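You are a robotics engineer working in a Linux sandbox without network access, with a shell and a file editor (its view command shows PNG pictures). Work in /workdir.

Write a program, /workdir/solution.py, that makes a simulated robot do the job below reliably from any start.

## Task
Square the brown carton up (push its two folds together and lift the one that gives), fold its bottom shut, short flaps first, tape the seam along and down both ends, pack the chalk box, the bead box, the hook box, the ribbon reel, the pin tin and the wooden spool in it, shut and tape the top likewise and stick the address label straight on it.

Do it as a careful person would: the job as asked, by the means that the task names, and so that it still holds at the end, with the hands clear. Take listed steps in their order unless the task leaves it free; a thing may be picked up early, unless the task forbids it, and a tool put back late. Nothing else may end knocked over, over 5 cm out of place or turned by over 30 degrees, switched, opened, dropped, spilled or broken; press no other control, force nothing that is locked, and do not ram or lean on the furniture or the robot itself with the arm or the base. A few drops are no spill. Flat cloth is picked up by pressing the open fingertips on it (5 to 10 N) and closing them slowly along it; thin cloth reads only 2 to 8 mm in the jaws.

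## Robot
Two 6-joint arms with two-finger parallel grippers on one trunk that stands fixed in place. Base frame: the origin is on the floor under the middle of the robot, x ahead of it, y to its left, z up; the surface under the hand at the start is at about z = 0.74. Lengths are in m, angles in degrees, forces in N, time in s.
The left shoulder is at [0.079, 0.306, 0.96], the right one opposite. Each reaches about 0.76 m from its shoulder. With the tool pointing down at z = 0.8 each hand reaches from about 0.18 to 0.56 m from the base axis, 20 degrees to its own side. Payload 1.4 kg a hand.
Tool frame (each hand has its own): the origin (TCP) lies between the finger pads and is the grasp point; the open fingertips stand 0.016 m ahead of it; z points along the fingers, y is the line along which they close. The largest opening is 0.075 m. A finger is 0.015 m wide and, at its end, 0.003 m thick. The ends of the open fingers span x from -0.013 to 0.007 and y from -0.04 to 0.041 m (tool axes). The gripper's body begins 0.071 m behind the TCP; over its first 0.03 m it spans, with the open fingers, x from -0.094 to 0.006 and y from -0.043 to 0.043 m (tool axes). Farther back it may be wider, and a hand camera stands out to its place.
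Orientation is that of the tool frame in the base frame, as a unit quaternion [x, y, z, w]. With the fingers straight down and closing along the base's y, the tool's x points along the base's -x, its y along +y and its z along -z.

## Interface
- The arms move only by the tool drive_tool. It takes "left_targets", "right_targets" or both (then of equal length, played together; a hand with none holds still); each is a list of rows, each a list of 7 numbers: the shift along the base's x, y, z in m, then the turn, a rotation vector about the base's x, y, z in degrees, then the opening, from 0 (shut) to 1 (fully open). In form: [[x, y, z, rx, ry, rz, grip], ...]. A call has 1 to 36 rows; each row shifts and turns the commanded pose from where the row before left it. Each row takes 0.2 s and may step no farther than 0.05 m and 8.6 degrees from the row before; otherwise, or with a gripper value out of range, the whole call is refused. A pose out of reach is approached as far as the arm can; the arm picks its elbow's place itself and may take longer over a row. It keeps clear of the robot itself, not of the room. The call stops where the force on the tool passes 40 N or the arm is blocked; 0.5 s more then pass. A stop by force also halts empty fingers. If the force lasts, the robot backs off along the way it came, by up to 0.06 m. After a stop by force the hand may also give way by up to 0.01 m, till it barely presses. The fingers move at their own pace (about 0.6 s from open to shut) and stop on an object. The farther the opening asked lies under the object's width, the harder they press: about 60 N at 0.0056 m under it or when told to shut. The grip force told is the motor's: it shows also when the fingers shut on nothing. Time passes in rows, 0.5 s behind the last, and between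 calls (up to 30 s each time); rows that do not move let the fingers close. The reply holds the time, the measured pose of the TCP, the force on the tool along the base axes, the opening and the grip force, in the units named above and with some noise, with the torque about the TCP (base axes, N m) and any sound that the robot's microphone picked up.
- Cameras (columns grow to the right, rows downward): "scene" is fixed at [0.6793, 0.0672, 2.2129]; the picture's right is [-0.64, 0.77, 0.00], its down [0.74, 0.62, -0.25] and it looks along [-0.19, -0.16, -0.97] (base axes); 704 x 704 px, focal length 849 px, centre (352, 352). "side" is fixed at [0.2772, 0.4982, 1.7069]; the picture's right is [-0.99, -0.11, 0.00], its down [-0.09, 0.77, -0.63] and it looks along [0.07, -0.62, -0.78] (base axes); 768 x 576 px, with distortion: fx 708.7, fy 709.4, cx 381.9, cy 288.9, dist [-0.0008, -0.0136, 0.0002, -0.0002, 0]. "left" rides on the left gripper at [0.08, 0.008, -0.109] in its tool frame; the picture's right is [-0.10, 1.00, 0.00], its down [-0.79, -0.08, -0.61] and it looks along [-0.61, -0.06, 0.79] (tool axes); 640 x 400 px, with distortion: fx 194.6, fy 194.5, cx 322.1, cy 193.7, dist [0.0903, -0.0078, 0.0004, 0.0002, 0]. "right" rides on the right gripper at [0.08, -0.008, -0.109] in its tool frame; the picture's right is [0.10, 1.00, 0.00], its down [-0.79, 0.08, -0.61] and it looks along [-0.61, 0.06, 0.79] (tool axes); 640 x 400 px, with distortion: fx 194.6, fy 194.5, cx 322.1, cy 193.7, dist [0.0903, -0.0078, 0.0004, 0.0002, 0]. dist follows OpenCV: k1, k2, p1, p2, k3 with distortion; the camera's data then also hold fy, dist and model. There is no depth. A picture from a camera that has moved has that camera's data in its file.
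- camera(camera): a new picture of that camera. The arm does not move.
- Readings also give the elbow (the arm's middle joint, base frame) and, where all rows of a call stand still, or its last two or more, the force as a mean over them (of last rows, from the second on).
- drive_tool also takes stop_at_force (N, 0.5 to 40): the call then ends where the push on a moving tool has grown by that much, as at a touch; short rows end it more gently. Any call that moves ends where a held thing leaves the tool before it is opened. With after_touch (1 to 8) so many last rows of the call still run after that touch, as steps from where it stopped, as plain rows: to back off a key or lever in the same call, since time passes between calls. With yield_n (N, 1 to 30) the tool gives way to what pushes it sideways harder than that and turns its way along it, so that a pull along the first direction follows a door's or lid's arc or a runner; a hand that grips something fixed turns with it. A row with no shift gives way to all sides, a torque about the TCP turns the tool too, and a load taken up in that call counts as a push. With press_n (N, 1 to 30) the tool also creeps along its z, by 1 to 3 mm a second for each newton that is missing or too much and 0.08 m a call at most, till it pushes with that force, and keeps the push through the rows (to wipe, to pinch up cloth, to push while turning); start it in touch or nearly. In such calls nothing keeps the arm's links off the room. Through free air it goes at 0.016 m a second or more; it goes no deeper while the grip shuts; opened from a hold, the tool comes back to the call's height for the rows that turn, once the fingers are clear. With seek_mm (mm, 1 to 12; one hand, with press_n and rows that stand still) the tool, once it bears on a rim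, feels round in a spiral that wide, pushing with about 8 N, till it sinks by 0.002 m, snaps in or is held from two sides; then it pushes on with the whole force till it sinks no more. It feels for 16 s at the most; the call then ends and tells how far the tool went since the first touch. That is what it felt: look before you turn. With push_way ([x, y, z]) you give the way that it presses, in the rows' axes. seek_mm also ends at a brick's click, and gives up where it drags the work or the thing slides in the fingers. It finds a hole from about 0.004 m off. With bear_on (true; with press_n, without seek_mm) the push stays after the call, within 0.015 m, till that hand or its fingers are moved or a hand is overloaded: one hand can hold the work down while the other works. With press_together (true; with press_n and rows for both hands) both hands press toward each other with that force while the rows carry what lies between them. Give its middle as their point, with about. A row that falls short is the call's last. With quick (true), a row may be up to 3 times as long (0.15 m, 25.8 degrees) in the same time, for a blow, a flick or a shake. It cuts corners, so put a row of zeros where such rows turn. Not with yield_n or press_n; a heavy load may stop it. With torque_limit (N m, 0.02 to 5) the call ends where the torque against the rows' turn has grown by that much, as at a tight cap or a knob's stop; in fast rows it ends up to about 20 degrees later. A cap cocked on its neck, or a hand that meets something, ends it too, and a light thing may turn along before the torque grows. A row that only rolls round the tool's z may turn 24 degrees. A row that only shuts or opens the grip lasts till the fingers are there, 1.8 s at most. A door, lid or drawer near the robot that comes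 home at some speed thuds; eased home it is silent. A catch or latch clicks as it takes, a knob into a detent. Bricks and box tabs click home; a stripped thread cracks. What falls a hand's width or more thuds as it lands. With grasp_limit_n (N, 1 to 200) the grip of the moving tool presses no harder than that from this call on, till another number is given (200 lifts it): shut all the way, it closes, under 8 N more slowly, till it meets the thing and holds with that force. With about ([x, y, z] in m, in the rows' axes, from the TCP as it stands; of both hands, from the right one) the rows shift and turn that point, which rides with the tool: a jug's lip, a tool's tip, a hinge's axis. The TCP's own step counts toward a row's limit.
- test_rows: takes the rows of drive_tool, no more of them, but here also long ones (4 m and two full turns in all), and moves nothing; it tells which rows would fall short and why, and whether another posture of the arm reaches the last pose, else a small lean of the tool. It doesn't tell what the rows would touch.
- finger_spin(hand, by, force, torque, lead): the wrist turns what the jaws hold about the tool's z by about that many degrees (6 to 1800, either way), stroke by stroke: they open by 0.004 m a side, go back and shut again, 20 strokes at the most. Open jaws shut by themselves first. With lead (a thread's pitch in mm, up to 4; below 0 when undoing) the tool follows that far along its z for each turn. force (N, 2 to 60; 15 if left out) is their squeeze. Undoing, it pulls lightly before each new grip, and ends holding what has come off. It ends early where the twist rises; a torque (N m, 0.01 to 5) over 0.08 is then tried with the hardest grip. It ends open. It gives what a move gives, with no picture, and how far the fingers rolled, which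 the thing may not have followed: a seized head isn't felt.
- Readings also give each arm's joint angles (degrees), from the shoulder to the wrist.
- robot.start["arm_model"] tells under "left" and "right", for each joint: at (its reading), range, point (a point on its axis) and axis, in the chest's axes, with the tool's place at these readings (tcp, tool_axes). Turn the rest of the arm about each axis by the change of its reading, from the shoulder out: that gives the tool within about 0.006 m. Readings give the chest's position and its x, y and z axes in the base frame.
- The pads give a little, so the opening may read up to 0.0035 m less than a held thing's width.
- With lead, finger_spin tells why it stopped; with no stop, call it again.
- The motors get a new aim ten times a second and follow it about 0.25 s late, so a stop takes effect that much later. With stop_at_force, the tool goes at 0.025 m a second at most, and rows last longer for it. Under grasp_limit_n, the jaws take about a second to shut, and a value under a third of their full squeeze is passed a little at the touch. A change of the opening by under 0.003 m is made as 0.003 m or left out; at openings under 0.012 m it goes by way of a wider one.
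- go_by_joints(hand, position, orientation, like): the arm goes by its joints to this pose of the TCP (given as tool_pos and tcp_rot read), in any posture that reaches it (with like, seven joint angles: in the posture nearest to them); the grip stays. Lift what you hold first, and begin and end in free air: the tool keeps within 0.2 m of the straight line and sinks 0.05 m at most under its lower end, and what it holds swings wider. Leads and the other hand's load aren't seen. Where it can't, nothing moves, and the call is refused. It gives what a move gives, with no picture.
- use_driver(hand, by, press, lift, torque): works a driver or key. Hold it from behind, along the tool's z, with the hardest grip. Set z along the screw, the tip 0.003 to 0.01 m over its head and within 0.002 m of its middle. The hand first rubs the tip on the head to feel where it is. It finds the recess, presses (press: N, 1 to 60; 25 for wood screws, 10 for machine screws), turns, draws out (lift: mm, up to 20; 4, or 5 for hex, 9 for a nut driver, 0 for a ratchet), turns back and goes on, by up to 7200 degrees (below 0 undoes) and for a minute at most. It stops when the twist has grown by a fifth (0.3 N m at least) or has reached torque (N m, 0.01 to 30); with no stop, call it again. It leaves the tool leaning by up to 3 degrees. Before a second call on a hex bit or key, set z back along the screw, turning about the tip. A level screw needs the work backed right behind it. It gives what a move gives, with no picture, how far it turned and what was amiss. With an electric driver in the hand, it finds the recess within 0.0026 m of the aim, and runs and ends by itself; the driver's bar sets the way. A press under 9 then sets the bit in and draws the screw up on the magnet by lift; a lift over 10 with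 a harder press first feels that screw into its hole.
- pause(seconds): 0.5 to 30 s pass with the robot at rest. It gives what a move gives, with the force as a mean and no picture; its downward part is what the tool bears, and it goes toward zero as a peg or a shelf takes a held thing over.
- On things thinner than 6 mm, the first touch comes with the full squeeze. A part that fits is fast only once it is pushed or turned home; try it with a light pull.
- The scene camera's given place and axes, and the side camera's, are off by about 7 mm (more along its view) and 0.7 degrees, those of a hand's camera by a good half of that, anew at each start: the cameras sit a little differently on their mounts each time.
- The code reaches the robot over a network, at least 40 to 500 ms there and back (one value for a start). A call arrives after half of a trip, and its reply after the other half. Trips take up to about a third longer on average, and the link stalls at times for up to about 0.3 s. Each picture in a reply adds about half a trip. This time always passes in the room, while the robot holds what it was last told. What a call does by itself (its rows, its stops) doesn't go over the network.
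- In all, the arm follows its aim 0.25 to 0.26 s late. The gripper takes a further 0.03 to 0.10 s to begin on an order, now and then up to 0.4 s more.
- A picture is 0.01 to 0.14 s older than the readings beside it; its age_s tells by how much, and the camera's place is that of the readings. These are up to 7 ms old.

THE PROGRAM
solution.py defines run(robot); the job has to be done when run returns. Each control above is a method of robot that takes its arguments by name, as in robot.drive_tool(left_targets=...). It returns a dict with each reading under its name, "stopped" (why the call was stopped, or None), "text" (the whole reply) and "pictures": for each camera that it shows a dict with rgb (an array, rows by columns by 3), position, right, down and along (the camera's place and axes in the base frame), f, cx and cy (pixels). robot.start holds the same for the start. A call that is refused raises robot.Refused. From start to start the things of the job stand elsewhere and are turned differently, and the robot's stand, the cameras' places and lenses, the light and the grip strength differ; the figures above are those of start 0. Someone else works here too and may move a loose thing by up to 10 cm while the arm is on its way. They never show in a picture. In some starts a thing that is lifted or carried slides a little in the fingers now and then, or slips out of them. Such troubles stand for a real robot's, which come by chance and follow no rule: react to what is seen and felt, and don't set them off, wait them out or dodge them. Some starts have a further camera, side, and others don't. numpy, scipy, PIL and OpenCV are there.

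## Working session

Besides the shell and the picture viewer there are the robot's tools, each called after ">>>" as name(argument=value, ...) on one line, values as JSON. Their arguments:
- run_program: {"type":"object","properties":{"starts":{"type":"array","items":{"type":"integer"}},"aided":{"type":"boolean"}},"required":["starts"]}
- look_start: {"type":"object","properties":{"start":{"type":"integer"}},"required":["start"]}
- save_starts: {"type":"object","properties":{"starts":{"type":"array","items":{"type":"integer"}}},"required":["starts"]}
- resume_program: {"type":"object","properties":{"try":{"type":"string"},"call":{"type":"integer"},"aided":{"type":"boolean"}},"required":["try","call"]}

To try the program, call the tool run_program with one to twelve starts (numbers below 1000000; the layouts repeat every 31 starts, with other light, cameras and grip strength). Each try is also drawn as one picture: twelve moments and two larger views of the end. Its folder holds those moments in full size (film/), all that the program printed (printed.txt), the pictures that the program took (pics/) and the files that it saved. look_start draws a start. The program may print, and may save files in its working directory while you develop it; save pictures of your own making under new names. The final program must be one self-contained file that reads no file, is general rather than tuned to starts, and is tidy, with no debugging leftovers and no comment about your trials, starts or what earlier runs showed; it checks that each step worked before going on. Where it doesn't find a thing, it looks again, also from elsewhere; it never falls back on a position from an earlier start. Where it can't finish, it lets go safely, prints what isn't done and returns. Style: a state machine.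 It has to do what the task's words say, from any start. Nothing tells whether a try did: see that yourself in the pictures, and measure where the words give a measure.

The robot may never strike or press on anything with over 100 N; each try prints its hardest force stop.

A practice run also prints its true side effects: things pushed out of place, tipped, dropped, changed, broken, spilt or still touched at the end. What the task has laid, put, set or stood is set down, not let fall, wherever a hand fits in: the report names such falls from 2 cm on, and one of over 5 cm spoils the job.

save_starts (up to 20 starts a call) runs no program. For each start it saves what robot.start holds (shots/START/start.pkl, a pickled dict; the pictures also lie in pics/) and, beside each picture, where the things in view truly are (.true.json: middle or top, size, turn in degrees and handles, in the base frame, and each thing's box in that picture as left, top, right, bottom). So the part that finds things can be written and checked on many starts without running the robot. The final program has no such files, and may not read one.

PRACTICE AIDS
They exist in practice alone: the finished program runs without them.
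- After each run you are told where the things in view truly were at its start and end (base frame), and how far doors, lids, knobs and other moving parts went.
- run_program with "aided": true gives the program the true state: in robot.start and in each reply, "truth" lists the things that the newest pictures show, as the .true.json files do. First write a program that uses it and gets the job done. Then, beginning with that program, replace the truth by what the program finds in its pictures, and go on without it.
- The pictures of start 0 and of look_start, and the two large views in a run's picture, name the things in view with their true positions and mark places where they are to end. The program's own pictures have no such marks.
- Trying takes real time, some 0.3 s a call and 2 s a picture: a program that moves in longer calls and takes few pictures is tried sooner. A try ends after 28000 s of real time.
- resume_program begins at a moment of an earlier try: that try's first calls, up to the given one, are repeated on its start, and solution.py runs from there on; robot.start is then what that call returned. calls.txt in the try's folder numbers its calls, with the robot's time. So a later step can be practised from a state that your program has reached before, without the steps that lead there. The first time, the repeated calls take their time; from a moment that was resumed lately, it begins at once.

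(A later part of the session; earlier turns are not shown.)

```bash
cd /workdir && cat src/find.py
```

```text
from calib import *


# ---------------------------------------------------------------- finding things by their tops

GREY, WHITE, PRINTED, DARK = (-0.08, 0, 0), (0.3, 0, 0), (0.2, 0, 0), (-0.8, -0.05, 0)
BLUE, PURPLE, ORANGE, GREEN = (-0.2, -0.77, 0), (-0.32, -0.11, -0.45), (-0.2, 0.95, 0.13), (-0.3, -0.35, 0.28)
RED, WOOD, BROWN = (-0.45, 0.8, -0.5), (-0.1, 0.46, 0.04), (-0.37, 0.59, 0.06)
YELLOW, RIBBON, STEEL = (-0.2, 1.0, 0.3), (-0.55, -0.7, 0.55), (-0.2, 0.05, 0)


def tone(colours):
    return np.tanh(np.asarray(colours, np.float32) * np.float32((1.3, 1.2, 2.0)))


class Stencil:
    """What the top of a thing looks like.

    A part is its middle, its radius or half sizes and its colour; later parts cover earlier ones.
    The ground is expected in a border round them. The look repeats after the period, in degrees.
    A top with a slope rises along its x."""

    def __init__(self, height, period, border, *parts, slope=0):
        self.height, self.period, self.border, self.parts, self.slope = height, period, border, parts, slope
        self.radius = max(np.linalg.norm(np.abs(p) + h) if np.ndim(h) else np.linalg.norm(p) + h for p, h, _ in parts)

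    def outside(self, xy):
        """For each part, how far outside of it the points lie."""
        return [(np.abs(xy - p) - h).max(axis=-1) if np.ndim(h) else np.linalg.norm(xy - p, axis=-1) - h
                for p, h, _ in self.parts]

    def coat(self, xy, cell, tones):
        """The tones at points of the top, laid over others."""
        for d, (_, _, colour) in zip(self.outside(xy), self.parts):
            tones = tones + (tone(colour) - tones) * ramp(-d, -cell, cell)[..., None]
        return tones

    def paint(self, xy, cell, eye, ground):
        """Tones and weights at points of the level plane as seen from the eye. The thing's sides have no weight."""
        eye, points = eye @ ry(-self.slope), xy @ ry(-self.slope)[:2]
        xy = (eye + (points - eye) * eye[2] / (eye[2] - points[..., 2:]))[..., :2]
        foot = eye[:2] * self.height / max(eye[2], 0.05)
        d = np.min(self.outside(xy), axis=0)
        sides = np.min([self.outside(xy - s * foot) for s in (0.25, 0.5, 0.75, 1)], axis=(0, 1))
        weights = np.maximum(ramp(-d, -cell, 0), 0.5 * ramp(self.border - d, 0, cell) * ramp(sides, -cell, 0))
        return self.coat(xy, cell, tone(ground)), weights


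class Solid:
    """A box or, if it has a rim, a round thing, with the looks of its faces."""

    def __init__(self, size, top, bottom, front, body, rim=None):
        self.half, self.top, self.bottom, self.front, self.body, self.rim = vec(*size) / 2, top, bottom, front, body, rim

    def extent(self, R):
        """How far it reaches from its middle along each axis when it is turned by R."""
        return np.hypot(*R.T[:2]) * self.half[0] + np.abs(R[:, 2]) * self.half[2] if self.rim else np.abs(R) @ self.half

    def cast(self, eye, d, up, cell):
        """How far along each of the rays d from the eye it is met, and its tone there."""
        h = self.half
        near, far = (-np.sign(d) * h - eye) / d, (np.sign(d) * h - eye) / d
        if self.rim:
            a, b = (d[:, :2] ** 2).sum(axis=1), d[:, :2] @ eye[:2]
            root = np.sqrt(np.maximum(b * b - a * (eye[:2] @ eye[:2] - h[0] ** 2), 0))
            near[:, :2], far[:, :2] = ((-b - root) / a)[:, None], ((-b + root) / a)[:, None]
        depth, face, plain, end = near.max(axis=1), near.argmax(axis=1)[:, None], tone(self.body), self.top if eye[2] > 0 else self.bottom
        P = eye + d * depth[:, None]
        if self.rim:
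            tones, normal = np.where(np.abs(P[:, 2:]) > h[2] - 0.003, tone(self.rim), plain), P * (1, 1, 0) / h[0]
        else:
            tones, normal = np.where((face == 1) & (eye[1] < 0), self.front.coat(P[:, ::2], cell, plain), plain), np.sign(P) * (face == (0, 1, 2))
        tones, normal = np.where(face == 2, end.coat(P[:, :2], cell, plain), tones), np.where(face == 2, np.sign(eye[2]) * UP, normal)
        tones[:, 0] -= 0.35 * (1 - normal @ up) * (1 + tones[:, 0])
        return np.where(depth < far.min(axis=1), depth, math.inf), tones


class Figure:
    """What a thing on the table looks like from all sides. Its parts are solids, each with its frame."""

    def __init__(self, period, *parts):
        self.period, self.border, self.parts = period, 0.022, parts
        middles, halves = np.array([T[:3, 3] for T, _ in parts]), np.array([solid.extent(T[:3, :3]) for T, solid in parts])
        spans = np.abs(middles) + halves
        self.size, self.radius = tuple(np.round(2 * spans.max(axis=0), 4)), np.linalg.norm(spans[:, :2], axis=1).max()
        self.height = (halves - middles)[:, 2].max()

    def paint(self, xy, cell, eye, ground):
        d = np.dstack([xy, 0 * xy[..., 0]]) - eye + 1e-9
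        depths, tones, lengths = np.full(d.shape[:2], math.inf), 0 * d + tone(ground), np.linalg.norm(d, axis=2)
        for T, solid in self.parts:
            R, way = T[:3, :3], T[:3, 3] - eye
            near = d @ way > lengths * math.sqrt(max(way @ way - solid.half @ solid.half, 0))
            depth, tone_there = solid.cast(-way @ R, d[near] @ R, R[2], cell)
            tones[near], depths[near] = np.where((depth < depths[near])[:, None], tone_there, tones[near]), np.minimum(depth, depths[near])
        away = cell * cv2.distanceTransform(np.isinf(depths).astype(np.uint8), cv2.DIST_L2, 3)
        return cv2.GaussianBlur(tones, (0, 0), 0.7), np.where(away == 0, 1, 0.5 * (away < 0.01))


def box_looks(size, colour, *label):
    def face(a, b, *colours):
        return Stencil(size[2], 180, 0.01, ((0, 0), vec(a, b) / 2, colour), *[((0, 0), vec(0.43 * a, 0.275 * b), c) for c in colours])

    return Solid(size, face(*size[:2], *label), face(*size[:2]), face(*size[::2], *label), colour)


def round_looks(size, top, bottom, body, rim):
    ends = [Stencil(size[2], 0, 0.01, *[((0, 0), *ring) for ring in [(size[0] / 2, rim), *rings]]) for rings in (top, bottom)]
    return Solid(size, *ends, None, body, rim)


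ITEMS = {'chalk box': (0.056, 0.044, 0.024), 'bead box': (0.05, 0.036, 0.034), 'hook box': (0.058, 0.038, 0.02),
         'ribbon reel': (0.052, 0.052, 0.028), 'pin tin': (0.046, 0.046, 0.026), 'wooden spool': (0.036, 0.036, 0.041)}
BOXES = {'chalk box': BLUE, 'bead box': PURPLE, 'hook box': ORANGE}
ROUNDS = {'ribbon reel': ([(0.0145, GREEN), (0.0045, DARK)], [], RIBBON, WHITE), 'pin tin': ([(0.0195, RED)], [], PRINTED, WHITE),
          'wooden spool': ([(0.004, DARK)], [(0.004, DARK)], YELLOW, WOOD)}
LOOKS = {name: box_looks(size, BOXES[name], PRINTED) if name in BOXES else round_looks(size, *ROUNDS[name]) for name, size in ITEMS.items()}

# The tape gun's x runs along its handle and its z along the roll's axle. Its parts: handle, roll, roller, tape and side plate.
GUN_PARTS = [(frame((0.007, 0, 0)), box_looks((0.13, 0.0215, 0.032), RED)),
             (frame((0.128, 0.026, 0)), round_looks((0.104, 0.104, 0.05), [(0.036, RED)], [(0.036, RED)], ORANGE, ORANGE)),
             (frame((0.232, -0.035, 0)), round_looks((0.028, 0.028, 0.052), [], [], ORANGE, DARK)),
             (frame((0.197, 0, 0), rz(-62)), box_looks((0.09, 0.002, 0.048), ORANGE)),
             (frame((0.108, 0.011, -0.028)), box_looks((0.104, 0.066, 0.002), STEEL)),
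             (frame((0.185, -0.005, -0.028), rz(-27)), box_looks((0.1, 0.036, 0.002), STEEL))]
# Its roll and pitch in each of the ways in which it can rest on the table, and in which it can lean on something.
GUN_RESTS = {'tape gun': (0, 0), 'tape gun on its roll': (-90, 21), 'tape gun on its roller': (90, 8), 'tape gun upside down': (-180, 0)}
LEANING = {'leaning gun %d %d' % lie: lie for lie in itertools.product(range(-180, 180, 15), range(-72, 73, 8))}
GUN_LIES = {kind: frame(R=ry(-pitch) @ rx(roll)) for kind, (roll, pitch) in (GUN_RESTS | LEANING).items()}

LIES = {' upright': np.eye(3), ' upside down': rx(180), ' on its side': rx(90), ' on its other side': rx(-90), ' on its end': ry(90)}
FALLEN = {name + lie: Figure(360 * (name in BOXES or i > 1), (frame(R=R), LOOKS[name]))
          for name in ITEMS for i, (lie, R) in enumerate(LIES.items()) if name in BOXES or i < 3}
FALLEN |= {kind: Figure(360, *[(lie @ T, solid) for T, solid in GUN_PARTS]) for kind, lie in GUN_LIES.items()}
SIZES = ITEMS | {kind: figure.size for kind, figure in FALLEN.items()}
STENCILS = {
    **FALLEN, **{name: LOOKS[name].top for name in ITEMS},
    'label': Stencil(0.075, 360, 0.008, ((0, 0.029), (0.058, 0.054), DARK), ((0, 0), (0.038, 0.057), WHITE),
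                     ((0, -0.034), (0.026, 0.01), GREY)),
    'stuck label': Stencil(0, 360, 0.012, ((0, 0), (0.057, 0.038), WHITE), ((-0.033, 0), (0.013, 0.028), GREY)),
    'rod block': Stencil(0.028, 180, 0.02, ((0, 0), (0.115, 0.025), BROWN)),
    'sheet': Stencil(0.003, 360, 0.02, ((0.05, 0), (0.05, 0.205), PRINTED), ((0.052, 0.1), (0.026, 0.038), BROWN),
                     ((0.047, -0.1), (0.036, 0.05), BROWN), ((0.03, -0.1), (0.018, 0.027), PRINTED), slope=58),
    'flat carton': Stencil(0.008, 180, 0.025, ((0, 0), (0.185, 0.125), BROWN))}


def alike(kind, other_kind):
    """Whether a thing takes up the same room when it lies in either way."""
    return np.allclose(SIZES.get(kind, 0), SIZES.get(other_kind, 0), atol=0.003)


class Sighting:
    """Where the top of a thing was seen, how it is turned and how well it matched (up to 1). Its kind names the stencil."""

    def __init__(self, kind, place, yaw, score=1.0):
        self.kind, self.place, self.yaw, self.score = kind, place, yaw, score
        self.T = frame(place, rz(yaw))


def grain(tones, cell):
    """The way that edges run in a picture, as unit vectors of their doubled angle, or nothing where there are none."""
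    smooth = cv2.GaussianBlur(tones, (0, 0), 0.001 / cell)
    x, y = (cv2.Sobel(smooth, -1, i, 1 - i, scale=0.001 / 8 / cell) for i in (0, 1))
    return np.dstack([(x * x - y * y).sum(axis=2), (2 * x * y).sum(axis=2)]) / ((x * x + y * y).sum(axis=2, keepdims=True) + 0.02 ** 2)


def match(view, kind, centre, reach, yaws, cell, ground, vacant=None):
    """The best match of a stencil in the level plane through the centre, within a reach along x and y.

    If given, vacant tells at which points the thing can be."""
    stencil = STENCILS[kind]
    m = math.ceil((stencil.radius + stencil.border) / cell)
    nx, ny = (np.ceil(np.broadcast_to(reach, 2) / cell).astype(int) + m)
    xy = cell * np.stack(np.mgrid[-nx:nx + 1, -ny:ny + 1], axis=-1)
    P = centre + np.dstack([xy, 0 * xy[..., 0]])
    coarse = P[1::3, 1::3].reshape(-1, 3)
    shown, free = (cv2.resize(mask.reshape(P[1::3, 1::3, 0].shape).astype(np.float32), P.shape[1::-1])
                   for mask in (view.shows(coarse), vacant(coarse, view.T[:3, 3]) if vacant else np.ones(len(coarse))))
    seen = tone(view.read(cv2.merge([view.light, view.warm, view.green]), view.pixels(P))) * shown[..., None]
    planes, ignored = [*cv2.split(seen), (seen * seen).sum(axis=2)], np.float32((0.97, 0.75, 0.75))
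    best, places, free = Sighting(kind, centre, 0.0, -1.0), P[m:-m, m:-m], free[m:-m, m:-m]
    edges = kind in FALLEN and grain(seen, cell) * cv2.erode(shown, None, iterations=2)[..., None]
    for yaw in yaws:
        R = rz(yaw)
        tones, weights = stencil.paint(xy[nx - m:nx + m + 1, ny - m:ny + m + 1] @ R[:2, :2], cell, (view.T[:3, 3] - centre) @ R, ground)
        tones, weights = tones.astype(np.float32), (weights / weights.sum()).astype(np.float32)
        pattern = (tones - ignored * (tones * weights[..., None]).sum(axis=(0, 1))) * weights[..., None]
        sums = np.dstack([cv2.matchTemplate(plane, weights, cv2.TM_CCORR) for plane in planes])
        own, power = (pattern * tones).sum(), np.maximum(sums[..., 3] - sums[..., :3] ** 2 @ ignored, 0)
        score = cv2.matchTemplate(seen, pattern, cv2.TM_CCORR) / np.sqrt(own * (power + 0.1 * own))
        if kind in FALLEN:
            lines = grain(tones, cell)
            score = 0.5 * score + 0.6 * cv2.matchTemplate(edges, lines, cv2.TM_CCORR) / (lines * lines).sum()
        score *= free
        i, j = np.unravel_index(score.argmax(), score.shape)
        if score[i, j] > best.score:
            best = Sighting(kind, places[i, j], float(yaw), float(score[i, j]))
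    return best


def vacancy(taken, screens=None):
    """A test for points that lie outside of the taken blocks; with screens, an eye must also look down on them freely."""
    def vacant(P, eye):
        far = np.linalg.norm(P - eye, axis=1)
        rays = (P - eye) / far[:, None]
        in_sight = not screens or (rays[:, 2] < -0.6) & (first_hits(eye, rays, screens)[0] > far)
        return (distances(P, taken) > 0) & in_sight

    return vacant


def search(view, kind, centre, reach, yaw=0.0, swing=180.0, vacant=None, floor=TABLE):
    """Looks for a thing that stands on the table or on a floor of card, first coarsely and then finely."""
    stencil, ground = STENCILS[kind], GREY if floor == TABLE else BROWN
    centre, swing = vec(centre[0], centre[1], floor + stencil.height), min(swing, stencil.period / 2)
    cell = float(np.clip(stencil.radius / 16, 0.003 if kind in FALLEN else 0.002, 0.005))
    step = min(15.0, math.degrees(4 * cell / stencil.radius))
    rough = match(view, kind, centre, reach, yaw + np.arange(-swing, swing + 0.1, step), cell, ground, vacant)
    turns = np.linspace(-0.7 * step, 0.7 * step, 11) if stencil.period else [0.0]
    return match(view, kind, rough.place, 3 * cell, rough.yaw + np.array(turns), cell / 2.5, ground)


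def search_leaning(view, centre, reach):
    """Looks for a tape gun that leans on something: among a few ways to lean first, then among the neighbours of the best."""
    def near(seen):
        lie = vec(*LEANING[seen.kind])
        for kind in [k for k in LEANING if np.abs(wrap(LEANING[k] - lie, 360)).max() < 16]:
            yield match(view, kind, vec(*seen.place[:2], TABLE + FALLEN[kind].height), 0.05, seen.yaw + np.arange(-15, 16, 3), 0.004, GREY)

    def climb(seen, score=-1.0):
        top = max(near(seen), key=lambda s: s.score)
        return climb(top, top.score) if top.score > score else seen

    red = cv2.dilate(((view.warm > 0.45) & (view.green < -0.25)).astype(np.float32), None, iterations=12)
    rough = [match(view, kind, vec(*centre[:2], TABLE + FALLEN[kind].height), reach, range(0, 360, 10), 0.008, GREY,
                   lambda P, eye: view.read(red, view.pixels(P[None]))[0])
             for kind, (roll, pitch) in LEANING.items() if roll % 45 == 0 and pitch % 24 == 0]
    return max(map(climb, sorted(rough, key=lambda s: -s.score)[:3]), key=lambda s: s.score)


LABEL_HALF, LABEL_HELD = vec(0.057, 0.038), -0.042
LABEL_RIM = np.array([(x, s * 0.038, 0, s) for x in np.linspace(-0.03, 0.05, 9) for s in (1, -1)]
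                     + [(0.057, y, 1, 0) for y in np.linspace(-0.033, 0.033, 14)])


def drooping(xy, poses):
    """Points of a label that is held by one end, for rows of its shift along and across, its turn and its droop."""
    along, across, turned, droop = poses.T[:, :, None]
    free = xy[:, 0] - LABEL_HELD
    share = np.minimum(free[:, None] * (np.arange(6) + 0.5) / 6 / (LABEL_HALF[0] - LABEL_HELD), 1)
    slope = np.radians(droop[..., None]) * (1 - (1 - share) ** 3)
    x, z, c, s = free * np.cos(slope).mean(axis=-1), -free * np.sin(slope).mean(axis=-1), np.cos(np.radians(turned)), np.sin(np.radians(turned))
    return np.stack([LABEL_HELD + along + c * x - s * xy[:, 1], across + s * x + c * xy[:, 1], z], axis=-1)


def search_hanging(view, L):
    """How well the rim of a label shows that leaves the fingers in the frame L, and how it has shifted and turned in them."""
    pale = np.tanh(1.5 * (view.light - view.warm) + 0.3).astype(np.float32)
    shown, pose = view.shows(apply(L, drooping(LABEL_RIM, vec(0, 0, 0, 35)[None])[0])), vec(0, 0, 0, 35)
    for size, count, band in ((1.0, 4, 0.005), (0.5, 2, 0.0035), (0.2, 2, 0.0025)):
        poses = pose + size * vec(0.004, 0.004, 5, 8) * np.array(list(itertools.product(range(-count, count + 1), repeat=4)))
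        inner, outer = (view.read(pale, view.pixels(apply(L, drooping(LABEL_RIM[:, :2] + d * LABEL_RIM[:, 2:], poses)))) for d in (-band, band))
        scores = (np.tanh(1.5 * (inner - outer)) * shown).mean(axis=1)
        pose = poses[scores.argmax()]
    return scores.max(), shifted(about(vec(LABEL_HELD, 0, 0), rz(pose[2])), vec(*pose[:2], 0))
```

```bash
cd /workdir && cat src/job1.py src/room.py
```

```text
from eyes import *


# ---------------------------------------------------------------- keeping track of things

SURE = {'flat carton': 0.35, 'rod block': 0.45, 'sheet': 0.55, 'label': 0.72, 'tape gun': 0.7}


def loose(place=0.008, yaw=3.0, skew=0.0, short=0.0, long=0.0, tilt=0.0):
    """How far the carton's pose and shape may be from what is thought."""
    return vec(place, place, 0.002 * tilt, tilt, tilt, yaw, skew, short, short, long, long) + 1e-6


def agree(a, b):
    """Whether two sightings are of a thing that lies the same way in the same place."""
    return math.dist(a.place[:2], b.place[:2]) < 0.016 and abs(a.yaw - b.yaw) < 12 and alike(a.kind, b.kind)


def likelihood(seen):
    return seen.score - 0.08 * (seen.kind in LEANING)


class Bench:
    """What the robot knows of the bench and the carton, and how it finds that out."""

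    def __init__(self, robot):
        self.arms = Arms(robot)
        self.eyes = Eyes(robot, self.arms)
        self.room = Room()
        self.carton = self.hold = self.gun_place = self.held = self.label = None
        self.slippery, self.bumps, self.fallen, self.packed = [], [], set(), {}

    def around(self, *without):
        """All that a travelling arm has to keep clear of."""
        return self.room.blocks(*without) + (self.carton.blocks() if self.carton else [])

    def park(self, hands=HANDS):
        for hand in sorted(hands, key=lambda h: -self.arms.pose(h)[2, 3]):
            self.arms.park(hand, self.around())

    def go(self, hand, T, opening=None, blocks=None, **options):
        """Takes a hand to T; the other one, if it is idle and in the way, makes room."""
        goal = arm_balls(hand, reach(hand, T), self.arms.shape(hand))
        if arms_gap(goal, self.arms.balls(other(hand))) < 0.1:
            self.park([other(hand)])
        self.arms.travel(hand, T, self.around() if blocks is None else blocks, opening, **options)

    def go_both(self, poses, opening):
        goals = {h: arm_balls(h, reach(h, poses[h]), hand_balls(opening)) for h in HANDS}
        for hand in sorted(HANDS, key=lambda h: -min(arms_gap(goals[h], self.arms.balls(other(h))), 0.1)):
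            self.arms.travel(hand, poses[hand], self.around(), opening)

    def region(self, name):
        """Where a thing is looked for: middle, reach, yaw, its swing, and the places that others take up."""
        room = self.room
        if name == 'flat carton':
            return vec(0.47, -0.22, TABLE), (0.28, 0.35), -88, 48
        if room.bench is None:
            ahead = {'rod block': (0.06, 0.5, 0), 'tape gun': (-0.07, -0.34, 0)}[name]
            return self.carton.middle + ahead, 0.2, 5, 25
        yaw = azimuth(room.bench[:3, 0])
        if name == 'tape gun' and name in room.seen:
            return room.seen[name].place, 0.36 if name in self.fallen else 0.15, room.seen[name].yaw, 180 if name in self.fallen else 60
        if name in Room.LANDMARKS:
            T = room.bench @ Room.LANDMARKS[name]
            return T[:3, 3], 0.13, azimuth(T[:3, 0]), 25
        if name == 'sheet':
            return apply(room.bench, (0.43, 0.48, 0)), 0.13, yaw, 25
        if name == 'label':
            return apply(room.bench, (0.37, 0.82, 0)), 0.2, yaw - 90, 55
        others = [b for n in room.seen if n not in (name, 'rod block') for b in room.shapes(n)]
        taken = [standing(apply(room.bench, (*p, 0)), yaw, (1, 1, 0.2)) for p in ((-0.5, 0.8), (-0.5, 0), (0.4, 1.45))]
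        taken += [Block(b.T, b.half + 0.012) for b in others]
        taken += [Block(shifted(b.T, lift * UP), b.half + 0.008) for b in self.carton.blocks() for lift in (0.015, 0.035)]
        if name in self.fallen:
            return apply(room.bench, (0.3, 0.5, 0)), (0.38, 0.55), 0, 180, vacancy(taken, others + [self.carton.solid()] + self.carton.blocks())
        return apply(room.bench, (0.23, 0.74, 0)), 0.29, 0, 180, vacancy(taken)

    def views_of(self, target, reach):
        """One view after another of a patch of the table: the scene camera's, then the hands' from several sides."""
        yield self.eyes.look('scene')
        hands = sorted(HANDS, key=lambda h: np.linalg.norm(target - arm_base(h)))
        for i, (x, y) in enumerate(((0, 0), (-0.5, 0), (0.5, 0), (0, -0.5), (0, 0.5))):
            hand = hands[i == 3]
            if self.eyes.watch(hand, target + np.max(reach) * vec(x, y, 0), 0.15, self.around(), 25 * i, distances=(0.3, 0.36, 0.43)):
                yield self.eyes.look(hand)
                yield self.eyes.look('scene')

    def sight(self, view, name, *region, **options):
        """The best match of a thing in a view; one that has fallen may lie in any way."""
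        kinds = [kind for kind in FALLEN if kind.startswith(name) and name in self.fallen] or [name]
        kinds += [was.kind for n, was in self.room.seen.items() if n == name and was.kind in LEANING]
        seen = max((search(view, kind, *region, **options) for kind in kinds), key=likelihood)
        yaw, period = self.room.seen.get(name, seen).yaw, min(STENCILS[seen.kind].period, 180 if name in ITEMS else 360)
        return Sighting(seen.kind, seen.place, yaw + wrap(seen.yaw - yaw, period or 1e-6), seen.score)

    def find(self, name, views=()):
        """Looks for a thing on the table, first in the given views and then in new ones."""
        region = self.region(name)
        patch = (self.room.seen[name].place, 0.3) if name in self.room.seen else region[:2]
        for view in itertools.chain(views, self.views_of(*patch)):
            sighting = self.sight(view, name, *region)
            if name == 'tape gun' and name in self.fallen and (sighting.score < 0.8 or sighting.kind in LEANING):
                sighting = max(sighting, search_leaning(view, *region[:2]), key=likelihood)
            if sighting.score > SURE.get(name, 0.6):
                return sighting
        self.fallen.add(name)
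        raise Trouble('the %s was not found' % name)

    def note(self, name, views=()):
        self.room.seen[name] = self.find(name, views)

    def approach(self, hand, name, hover, opening):
        """Takes a hand over a thing and checks that it has not been moved, from there or else from elsewhere."""
        was = self.room.seen[name]
        self.go(hand, hover(was), opening)
        seen = self.sight(self.eyes.look(hand), name, was.place, 0.03, was.yaw, 180 if name in ITEMS else 30)
        unclear = seen.score < 0.8 * SURE.get(name, 0.6)
        if unclear:
            self.park()
            found = self.find(name)
            seen = seen if seen.score > 0.55 * SURE.get(name, 0.6) and agree(seen, found) else found
        self.room.seen[name] = seen
        if not agree(seen, was):
            raise Trouble('the %s is not where it was seen' % name)
        if unclear:
            self.go(hand, hover(seen), opening)
        return seen

    def review(self):
        """Checks with the scene camera that the loose things in its sight are still in their places."""
        view = self.eyes.look('scene')
        for name in [n for n in ('tape gun', 'label', *ITEMS) if n in self.room.seen]:
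            was, eye = self.room.seen[name], view.T[:3, 3]
            P = np.array([vec(*b.T[:2, 3], was.place[2]) + d for b in self.room.shapes(name) for d in 0.025 * SHELL[SHELL[:, 2] == 0][::3]])
            far = np.linalg.norm(P - eye, axis=1, keepdims=True)
            if view.shows(P).all() and first_hits(eye, (P - eye) / far, self.carton.blocks())[0].min() > 8:
                sure = SURE.get(name, 0.6)
                if search(view, was.kind, was.place, 0.004, was.yaw, 0).score < 0.75 * sure:
                    seen = self.sight(view, name, *self.region(name))
                    TRACE('review', name, seen.score, seen.place - was.place)
                    self.room.seen[name] = seen if seen.score > sure else was

    def true_up(self, scene):
        """Views the flat carton from many poses to learn how the arms and cameras truly lie. Returns the views."""
        arms, C, sightings, views = self.arms, self.carton, [], []
        blocks = [Block(b.T, b.half + 0.025) for b in self.around()] + [standing((0.6, 0), 0, (0.85, 2, 0.1))]
        for hand in HANDS:
            poses = [T for T in vantages(hand, C.middle, (0.29, 0.38)) if spare(hand, ik(hand, T)) > 10
                     and comfort({hand: T}, 0, blocks) > 10 and T[2, 3] > TABLE + 0.14]
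            joints = np.array([ik(hand, T) for T in poses]) * vec(2, 2, 2, 1, 1, 0.7)
            picked = [0]
            while len(picked) < 5:
                picked.append(int(np.linalg.norm(joints[:, None] - joints[picked], axis=2).min(axis=1).argmax()))
            for i in sorted(picked[1:], key=lambda k: joints[k, 5]) + [0]:
                arms.travel(hand, poses[i], blocks, 0)
                view = self.eyes.look(hand)
                fit = Fit(C, loose(0, 0), [view])
                views.append(view)
                if fit.found > 80 and fit.support > 0.5:
                    sightings.append((hand, view.reads[hand], fit.moves[0] @ view.tool @ arms.truing[hand].mount,
                                      fit.P[-6:, -6:] * np.outer(view.spread, view.spread)))
            arms.park(hand, blocks)
        again = Fit(C, loose(0.006, 1.5), [self.eyes.look('scene')])
        if again.support < 0.5 or np.linalg.norm(again.shape.middle - C.middle) > 0.004:
            raise Trouble('the carton moved while it was measured')
        truing, slide, misses = calibrate(sightings, C.middle)
        if min(sum(s[0] == h and m < 60 for s, m in zip(sightings, misses)) for h in HANDS) < 3:
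            raise Trouble('the views of the carton do not agree')
        arms.true_up(truing)
        self.carton, self.eyes.doubt = C.but(slide @ C.T), 1.0
        scene.pivot, scene.spread = scene.T[:3, 3], vec(0.007, 0.007, 0.012, 0.7, 0.7, 0.7)
        self.eyes.scene_move = Fit(self.carton, loose(0, 0), [scene]).moves[0] @ self.eyes.scene_move
        return [self.eyes.place(view) for view in [scene] + views]

    def locate(self, spread, watchers=HANDS, cameras=(), guesses=()):
        """Fits the carton to the pictures of the scene camera, of some hands that go to look and of other cameras."""
        watchers = [h for h in watchers if self.eyes.watch(h, self.carton.middle, 0.16, self.around())]
        views, guesses = [self.eyes.look(camera) for camera in ('scene', *watchers, *cameras)], guesses or [self.carton]
        fits = [Fit(C, spread, views) for C in guesses]
        if max(fit.support for fit in fits) < 0.6:
            fits += [Fit(roughly(views[0], C), np.maximum(2 * spread, loose(0.015, 6)), views) for C in guesses]
        fit = max(fits, key=lambda f: f.support * f.found ** 0.15)
        if fit.support < 0.4:
            raise Trouble('the carton does not look as it should')
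        self.carton = fit.shape
        return self.carton
from find import *


# ---------------------------------------------------------------- the room

def item_blocks(kind, place, yaw, raised=0.0):
    size = vec(*SIZES[kind]) + raised * UP
    if STENCILS[kind].period:
        return [standing(place, yaw, size)]
    return [standing(place, a, size * (1, 0.414, 1)) for a in (0, 45, 90, 135)]


def gun_at(place, yaw, kind='tape gun'):
    return Sighting(kind, vec(*place[:2], TABLE + STENCILS[kind].height), yaw)


def lying_gun(seen):
    return seen.T @ GUN_LIES[seen.kind]


def gun_blocks(G):
    return [Block(G @ frame((u, v, 0)), (*half, 0.029)) for u, v, *half in
            ((0.01, 0, 0.065, 0.011), (0.128, 0.026, 0.05, 0.05), (0.21, -0.015, 0.0375, 0.035))]


class Room:
    """What has been seen on the bench, and the blocks that the arms have to keep clear of.

    The bench's frame has its origin at the table's front edge, where the side wall meets it."""

    LANDMARKS = {'tape gun': frame((0.122, 0.133, 0), rz(8)), 'rod block': frame((0.257, 0.983, 0))}

    def __init__(self):
        self.seen = {}
        self.bench = None

    def anchor(self):
        """Places the bench by the landmarks that were seen."""
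        names = [n for n in self.LANDMARKS if n in self.seen]
        seen, known = [self.seen[n].T for n in names], [self.LANDMARKS[n] for n in names]
        yaw = azimuth(seen[-1][:3, 0]) - azimuth(known[-1][:3, 0])
        spans = [(poses[-1] - poses[0])[:2, 3] for poses in (seen, known)]
        agree = len(names) == 2 and abs(np.linalg.norm(spans[0]) - np.linalg.norm(spans[1])) < 0.025
        if agree and abs(azimuth(spans[0]) - azimuth(spans[1]) - yaw) < 6:
            yaw = azimuth(spans[0]) - azimuth(spans[1])
        self.bench = frame(seen[-1][:3, 3] - rz(yaw) @ known[-1][:3, 3], rz(yaw))
        self.bench[2, 3] = TABLE

    def shapes(self, name):
        T = frame((*self.seen[name].place[:2], TABLE), rz(self.seen[name].yaw))
        if name == 'sheet':
            return [Block(T @ frame(R=ry(-58)) @ frame((0.146, 0, -0.03)), (0.15, 0.21, 0.033))]
        if name in ITEMS:
            return item_blocks(self.seen[name].kind, T[:3, 3], self.seen[name].yaw, 0.007)
        if name == 'tape gun':
            return gun_blocks(lying_gun(self.seen[name]))
        feeder = ((0.027, (0.12, 0.118, 0.075)), (-0.03, (0.076, 0.054, 0.075)))
        return [standing(apply(T, (0, y, 0)), self.seen[name].yaw, size) for y, size in feeder]

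    def blocks(self, *without):
        if self.bench is None:
            return [standing(p, 0, size) for p, size in (((0.6, 0), (0.85, 2, 0.1)), ((0.5, -0.81), (2, 0.5, 2)),
                                                         ((0.9, 0), (0.5, 2, 0.27)), ((0.8, 0.6), (0.55, 0.95, 0.24)))]
        fixtures = [((0.0, -0.241), (3.0, 0.5, 2.0)), ((0.94, 0.5), (0.5, 3.0, 2.0)),
                    ((0.257, 0.983), (0.24, 0.052, 0.03)), ((0.24, 0.983), (0.18, 0.012, 0.105)),
                    ((0.347, 0.983), (0.045, 0.035, 0.23)), ((0.067, 1.27), (0.03, 0.6, 0.035)),
                    ((0.25, 1.4), (0.22, 0.7, 0.12)), ((0.58, 1.3), (0.25, 0.54, 0.27))]
        blocks = [standing(apply(self.bench, (*p, 0)), azimuth(self.bench[:3, 0]), size) for p, size in fixtures]
        return blocks + [b for name in self.seen if name not in (*without, 'rod block') for b in self.shapes(name)]

    def inland(self, P):
        """How far behind the table's front edge the points lie at the least."""
        return apply(inv(self.bench), P)[..., 0].min()
```

```bash
cd /workdir && cat v/ld.py && cat src/eyes.py && cat src/harness.py | cut -c1-200
```

```text
import sys,pickle,glob,time; sys.path.insert(0,'/workdir/src'); sys.path.insert(0,'/workdir/v')
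from job import *
np.set_printoptions(precision=3,suppress=True,linewidth=200)
def load(run,n):
    r,s=run.split('/'); d=f'/workdir/runs/{r}_start{s}'
    n=max(k for k in (int(f.split('_')[-1][:-4]) for f in glob.glob(d+'/state_*.pkl')) if k<=n)
    job,name=pickle.load(open(f'{d}/state_{n}.pkl','rb')); BASES.update({h:job.arms.truing[h].base@READ_BASES[h] for h in HANDS}); OFFSETS.update({h:job.arms.truing[h].offsets for h in HANDS}); job.at=(n,name)
    for s in (job.room.seen.get("tape gun"),job.gun_home,job.gun_place): s and s.__dict__.update(place=gun_at(s.place,s.yaw,s.kind).place,T=gun_at(s.place,s.yaw,s.kind).T)
    return job
def stream(p):
    f=open(p,'rb')
    while True:
        try: yield pickle.load(f)
        except EOFError: return
from motion import *


# ---------------------------------------------------------------- looking

EYE = vec(0.08, 0, -0.109)


def looking(target, az, dip, distance, roll):
    """A tool pose from which the hand's camera sees a point clear of the fingers."""
    R = pointing(az, dip, roll) @ ry(14)
    return frame(target - distance * heading(az, dip) - R @ EYE, R)


def vantages(hand, target, distances=(0.38, 0.32, 0.45)):
    """Poses for looking at a point, the handiest first."""
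    az, s = azimuth(target - arm_base(hand)), SIDE[hand]
    options = variants((20, 45, 0, 70, -25), (45, 32, 60, 75), distances, (0, 45, -45, 90, -90))
    return (looking(target, az - s * swing, dip, distance, s * roll) for swing, dip, distance, roll in options)


class Eyes:
    """Takes pictures and places them in the true frame."""

    def __init__(self, robot, arms):
        self.robot, self.arms = robot, arms
        self.mount, self.scene_move, self.scene_eye, self.doubt = {}, np.eye(4), None, 6.0

    def look(self, camera, at_load=False):
        view = View(self.robot.camera(camera=camera)['pictures'][camera])
        view.camera, view.given = camera, view.T
        view.reads = {h: self.arms.read(h) for h in HANDS}
        view.shapes = {h: hand_balls(self.arms.width(h)) if at_load else self.arms.shape(h) for h in HANDS}
        if camera in HANDS:
            self.mount.setdefault(camera, inv(view.reads[camera]) @ view.T)
            view.reads[camera] = view.T @ inv(self.mount[camera])
            view.shapes[camera] = hand_balls(self.arms.width(camera))[:-4]
        return self.place(view)

    def place(self, view):
        tools = {h: self.arms.truing[h].true(view.reads[h]) for h in HANDS}
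        view.hidden = np.vstack([arm_balls(h, reach(h, tools[h]), view.shapes[h]) for h in HANDS])
        if view.camera in HANDS:
            view.tool = tools[view.camera]
            view.T = view.tool @ self.arms.truing[view.camera].mount @ self.mount[view.camera]
            view.pivot, view.spread = view.tool[:3, 3], self.doubt * vec(0.003, 0.003, 0.003, 0.6, 0.6, 0.6)
        else:
            view.T = self.scene_move @ view.given
            view.pivot, view.spread = vec(0.45, -0.2, TABLE), vec(0.002, 0.002, 0.004, 0.3, 0.3, 0.25)
            self.scene_eye = view.T[:3, 3]
        return view

    def unblocked(self, hand, T, target, radius):
        """By how many millimetres an arm in this pose keeps out of the scene camera's view of a ball."""
        balls = arm_balls(hand, reach(hand, T), hand_balls(0))
        return 1000 * (np.linalg.norm(np.cross(balls[:, :3] - target, unit(self.scene_eye - target)), axis=1) - balls[:, 3] - radius).min()

    def watch(self, hand, target, radius, blocks, skip=0, **options):
        """Takes a hand to where both it and the scene camera see a ball; skip leaves out the handiest poses."""
        beside = self.arms.balls(other(hand))

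        def margins(T):
            yield comfort({hand: T}, 0.03, blocks)
            balls = arm_balls(hand, reach(hand, T), hand_balls(0.03))
            yield 1000 * min(room_gap(balls, blocks) - 0.025, arms_gap(balls, beside) - 0.05)
            yield 12 + 0.05 * self.unblocked(hand, T, target, radius)

        poses = (T for T in itertools.islice(vantages(hand, target, **options), skip, None) if spare(hand, ik(hand, T)) > 0)
        margin, T = best(poses, margins, 12)
        if margin < 2:
            return False
        d, a = gap(T, self.arms.cmd[hand])
        if d > 0.03 or a > 6:
            self.arms.travel(hand, T, blocks)
        return True


def roughly(view, C):
    """The carton moved and turned on the table to where the view is brownest."""
    grid = np.array([(x, y, 0) for x in (-0.9, 0, 0.9) for y in (-0.8, 0.8)])
    P = np.vstack([apply(b.T, grid * b.half) for b in C.blocks()])
    shifts = np.array([(x, y, 0) for x in np.arange(-12, 13) * 0.0125 for y in np.arange(-12, 13) * 0.0125])
    brown, found = view.brown(), []
    for yaw in range(-40, 41, 8):
        M = about(C.middle, rz(yaw))
        Q = apply(M, P) + shifts[:, None]
        score = np.where(view.shows(Q.reshape(-1, 3)).reshape(Q.shape[:2]), view.read(brown, view.pixels(Q)), 0.6).mean(axis=1)
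        score -= 0.1 * np.linalg.norm(shifts, axis=1) + 0.0003 * abs(yaw)
        found.append((score.max(), shifted(M, shifts[score.argmax()])))
    return C.but(max(found, key=lambda f: f[0])[1] @ C.T)
"""dev harness: counts calls, checkpoints, logs fits against the truth"""
import sys,pickle,time,traceback,builtins,os,resource
sys.path.insert(0,'/workdir/src')
import job as J, vision, find
from job import *
np.set_printoptions(suppress=True,linewidth=200)
class Spy:
    def __init__(s,robot,n=0): s.r=robot; s.n=n; s.start=robot.start; s.Refused=robot.Refused; s.truth={}; s.fresh={}; s.t=0; s.pics=0
    def __getattr__(s,k):
        if k.startswith('__') or k=='r': raise AttributeError(k)
        def call(**kw):
            r=getattr(s.r,k)(**kw); s.n+=1; s.t=r.get('time_s',s.t)
            if k=='camera':
                s.pics+=1; new={t['name'].replace('brown carton','C'):t for t in r.get('truth') or []}; s.truth.update(new); s.fresh.update(new); s.lastpic=(s.pics,kw['camera'])
                r['pictures'][kw['camera']]['id']=s.pics
            else:
                pickle.dump((s.n,k,kw,{a:b for a,b in r.items() if a not in('pictures','truth','text')}),open('calls.pkl','ab'))
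                s.fresh={}; f=sys._getframe(1); w=[]
                while f and len(w)<12: w.append('%s:%d'%(f.f_code.co_name,f.f_lineno)) if 'job' in f.f_code.co_filename else None; f=f.f_back
                extra=[l for l in r['text'].split('\n') if not l.startswith(('left_','right_','time','chest')) and 'joints allow' not in l]
                open('log.txt','a').write('%d t%.0f %s %s %s\n'%(s.n,s.t,'<'.join(w[:2]),' '.join('%s%d %s F%s w%.4f'%(h[0].upper(),len(kw[h+'_targets']),r[h+'_tool_pos'],r[h+'_force'],r[h+'_grip_widt
            return r
        return call
    def __reduce__(s): return (int,())
def short(k): return k[2:].replace(' flap','').replace(' bottom','B').replace(' top','T').replace('front','f').replace('back','b').replace('left','l').replace('right','r')
def told(spy,C=None):
    t=spy.fresh; o=[]
    if 'C' in t:
        c=t['C']; o.append('%s y%s t%s'%(np.round((C.T[:3,3]+(WIDTH*C.g+BOARD/2*C.f if C.sealed else -BOARD/2*C.f)-c['centre'])*1000).astype(int) if C else c['centre'],c.get('yaw'),c.get('tilt')))
    w=[x['now'] if 'back' not in k else 180-x['now'] for k,x in t.items() if 'wall' in k and 'now' in x]
    if w: o.append('sk%.0f'%w[0])
    o+=['%s%.0f'%(short(k),x['now']) for k,x in sorted(t.items()) if 'flap' in k and abs(x['now'])>0.9]
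    return ' '.join(o)
def main(robot,resume=None,state=None,stop=None):
    real=builtins.print
    def quiet(*a,**k):
        t=' '.join(map(str,a)); open('trace.txt','a').write(t+'\n')
        if t.startswith(('Trouble','Done','Not done','While','CRASH')): real(('@%d '%SPY.n+t.replace('Trouble in ',''))[:700 if t[0]=='C' else 110])
        if t.startswith('END'): real(t[:40])
    builtins.print=quiet
    if resume:
        run,n=resume.split('/'); import glob
        job,name=pickle.load(open(glob.glob(f'/workdir/runs/{run}*/state_{n}.pkl')[0],'rb')); spy=Spy(robot,int(n)); job.arms.robot=job.eyes.robot=spy; BASES.update({h:job.arms.truing[h].base@READ_BAS
    else: spy=Spy(robot); job=Job(spy); name='survey'
    builtins.SPY=spy
    for k,v in dict(slippery=[],packed=[],held=None,label=None,labelled=False,guesses=[],seams=1,relays=0).items(): job.__dict__.setdefault(k,v)
    job.__dict__.setdefault('fallen',set()); job.__dict__.setdefault('bumps',[])
    if isinstance(job.packed,list): job.packed={n:slot_blocks(n,SLOTS[n]) for n in job.packed}
    for n,s in [*job.room.seen.items(),('tape gun',job.gun_home)]: s and s.__dict__.setdefault('kind',n)
    job.troubles=(Trouble,robot.Refused)
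    for s in (job.room.seen.get('tape gun'),job.gun_home,job.gun_place): s and s.__dict__.update(place=gun_at(s.place,s.yaw,s.kind).place,T=gun_at(s.place,s.yaw,s.kind).T)
    builtins.BLAME=lambda: print('   at call',spy.n,'<'.join('%s:%d'%(f.name,f.lineno) for f in traceback.extract_tb(sys.exc_info()[2])[:0:-1]))
    class Done(BaseException): pass
    def check(job,st):
        tr=job.troubles; job.troubles=None; pickle.dump((job,st.__name__),open('state_%d.pkl'%spy.n,'wb')); job.troubles=tr; print('==',st.__name__,'call',spy.n,'t%.0f'%spy.t,'cpu%.0f'%time.process_ti
        if stop and stop(job,st.__name__): raise Done
    builtins.CHECKPOINT=check
    def peek(job,cam='scene'):
        spy.camera(camera=cam); g=spy.fresh.get('red tape gun'); x=''
        if g and job.hold is not None:
            G=job.arms.pose('right')@inv(job.hold); x='gun err(uvw) %s y%s t%s | est y%.0f t%.0f'%(np.round((apply(inv(G),g['centre'])-(.0937,.0165,0))*1000).astype(int),g.get('yaw'),g.get('tilt'),azi
        print('  peek@%d'%spy.n,told(spy,job.carton),x)
    builtins.PEEK=peek
    vi=View.__init__
    def vinit(s,p): vi(s,p); s.id=p.get('id')
    View.__init__=vinit
    fi=Fit.__init__
    def finit(s,shape,spread,views,*a):
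        fi(s,shape,spread,views,*a); C=s.shape
        pickle.dump((spy.n,shape,spread,[(v.id,v.T,v.hidden,v.spread,v.pivot) for v in views],C,s.moves,dict(spy.fresh)),open('fits.pkl','ab'))
        if spread[0]>1e-5: print('  fit@%d %s (%.3f %.3f %.0f) sk%.0f %s sup%.2f n%d |'%(spy.n,''.join(v.camera[0] for v in views),*C.middle[:2],C.yaw,C.skew,' '.join('%s%.0f'%kv for kv in C.flaps.ite
    Fit.__init__=finit
    import job1
    cal=job1.calibrate
    def cal2(S,m): r=cal(S,m); print('  cal',np.round(r[2]).astype(int),np.round(twist(r[1],m),3)); return r
    job1.calibrate=cal2
    se=find.search
    def search2(view,name,*a,**k):
        S=se(view,name,*a,**k); base=next((n for n in ITEMS if name.startswith(n)),name); t=spy.truth.get({'label':'address label','stuck label':'address label','hanging label':'address label','tape g
        e=t and np.round((S.place-(vec(*t['centre'])+(rz(t['yaw'])@vec(-.0937,-.0165,0) if name=='tape gun' else 0)))[:2]*1000).astype(int)
        pickle.dump((spy.n,name,a[:4],k,(view.id,view.T,view.hidden,view.spread,view.pivot),S,t),open('finds.pkl','ab'))
        if name!=base and S.score<0.55: pass
        elif S.score<0.7 and name!='rod block' or view.camera!='scene' or (t and np.abs(e).max()>5 and name!='rod block'): print('  see@%d'%spy.n,name,view.camera,'%.2f'%S.score,e,t and STENCILS[name]
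        return S
    for m in list(sys.modules.values()):
        if getattr(m,'search',None) is se: m.search=search2
    try: job.run(getattr(job,state or name) if not callable(state) else type(job.run)(state,job))
    except Done: pass
    except Exception:
        print('CRASH',''.join(traceback.format_exc().splitlines(True)[-7:]))
    for c in ('scene','left','right'): spy.camera(camera=c)
    print('END call',spy.n,'t%.0f'%spy.t,'cpu%.0f'%time.process_time(),'mem%d'%(resource.getrusage(0).ru_maxrss/1024),told(spy))
```

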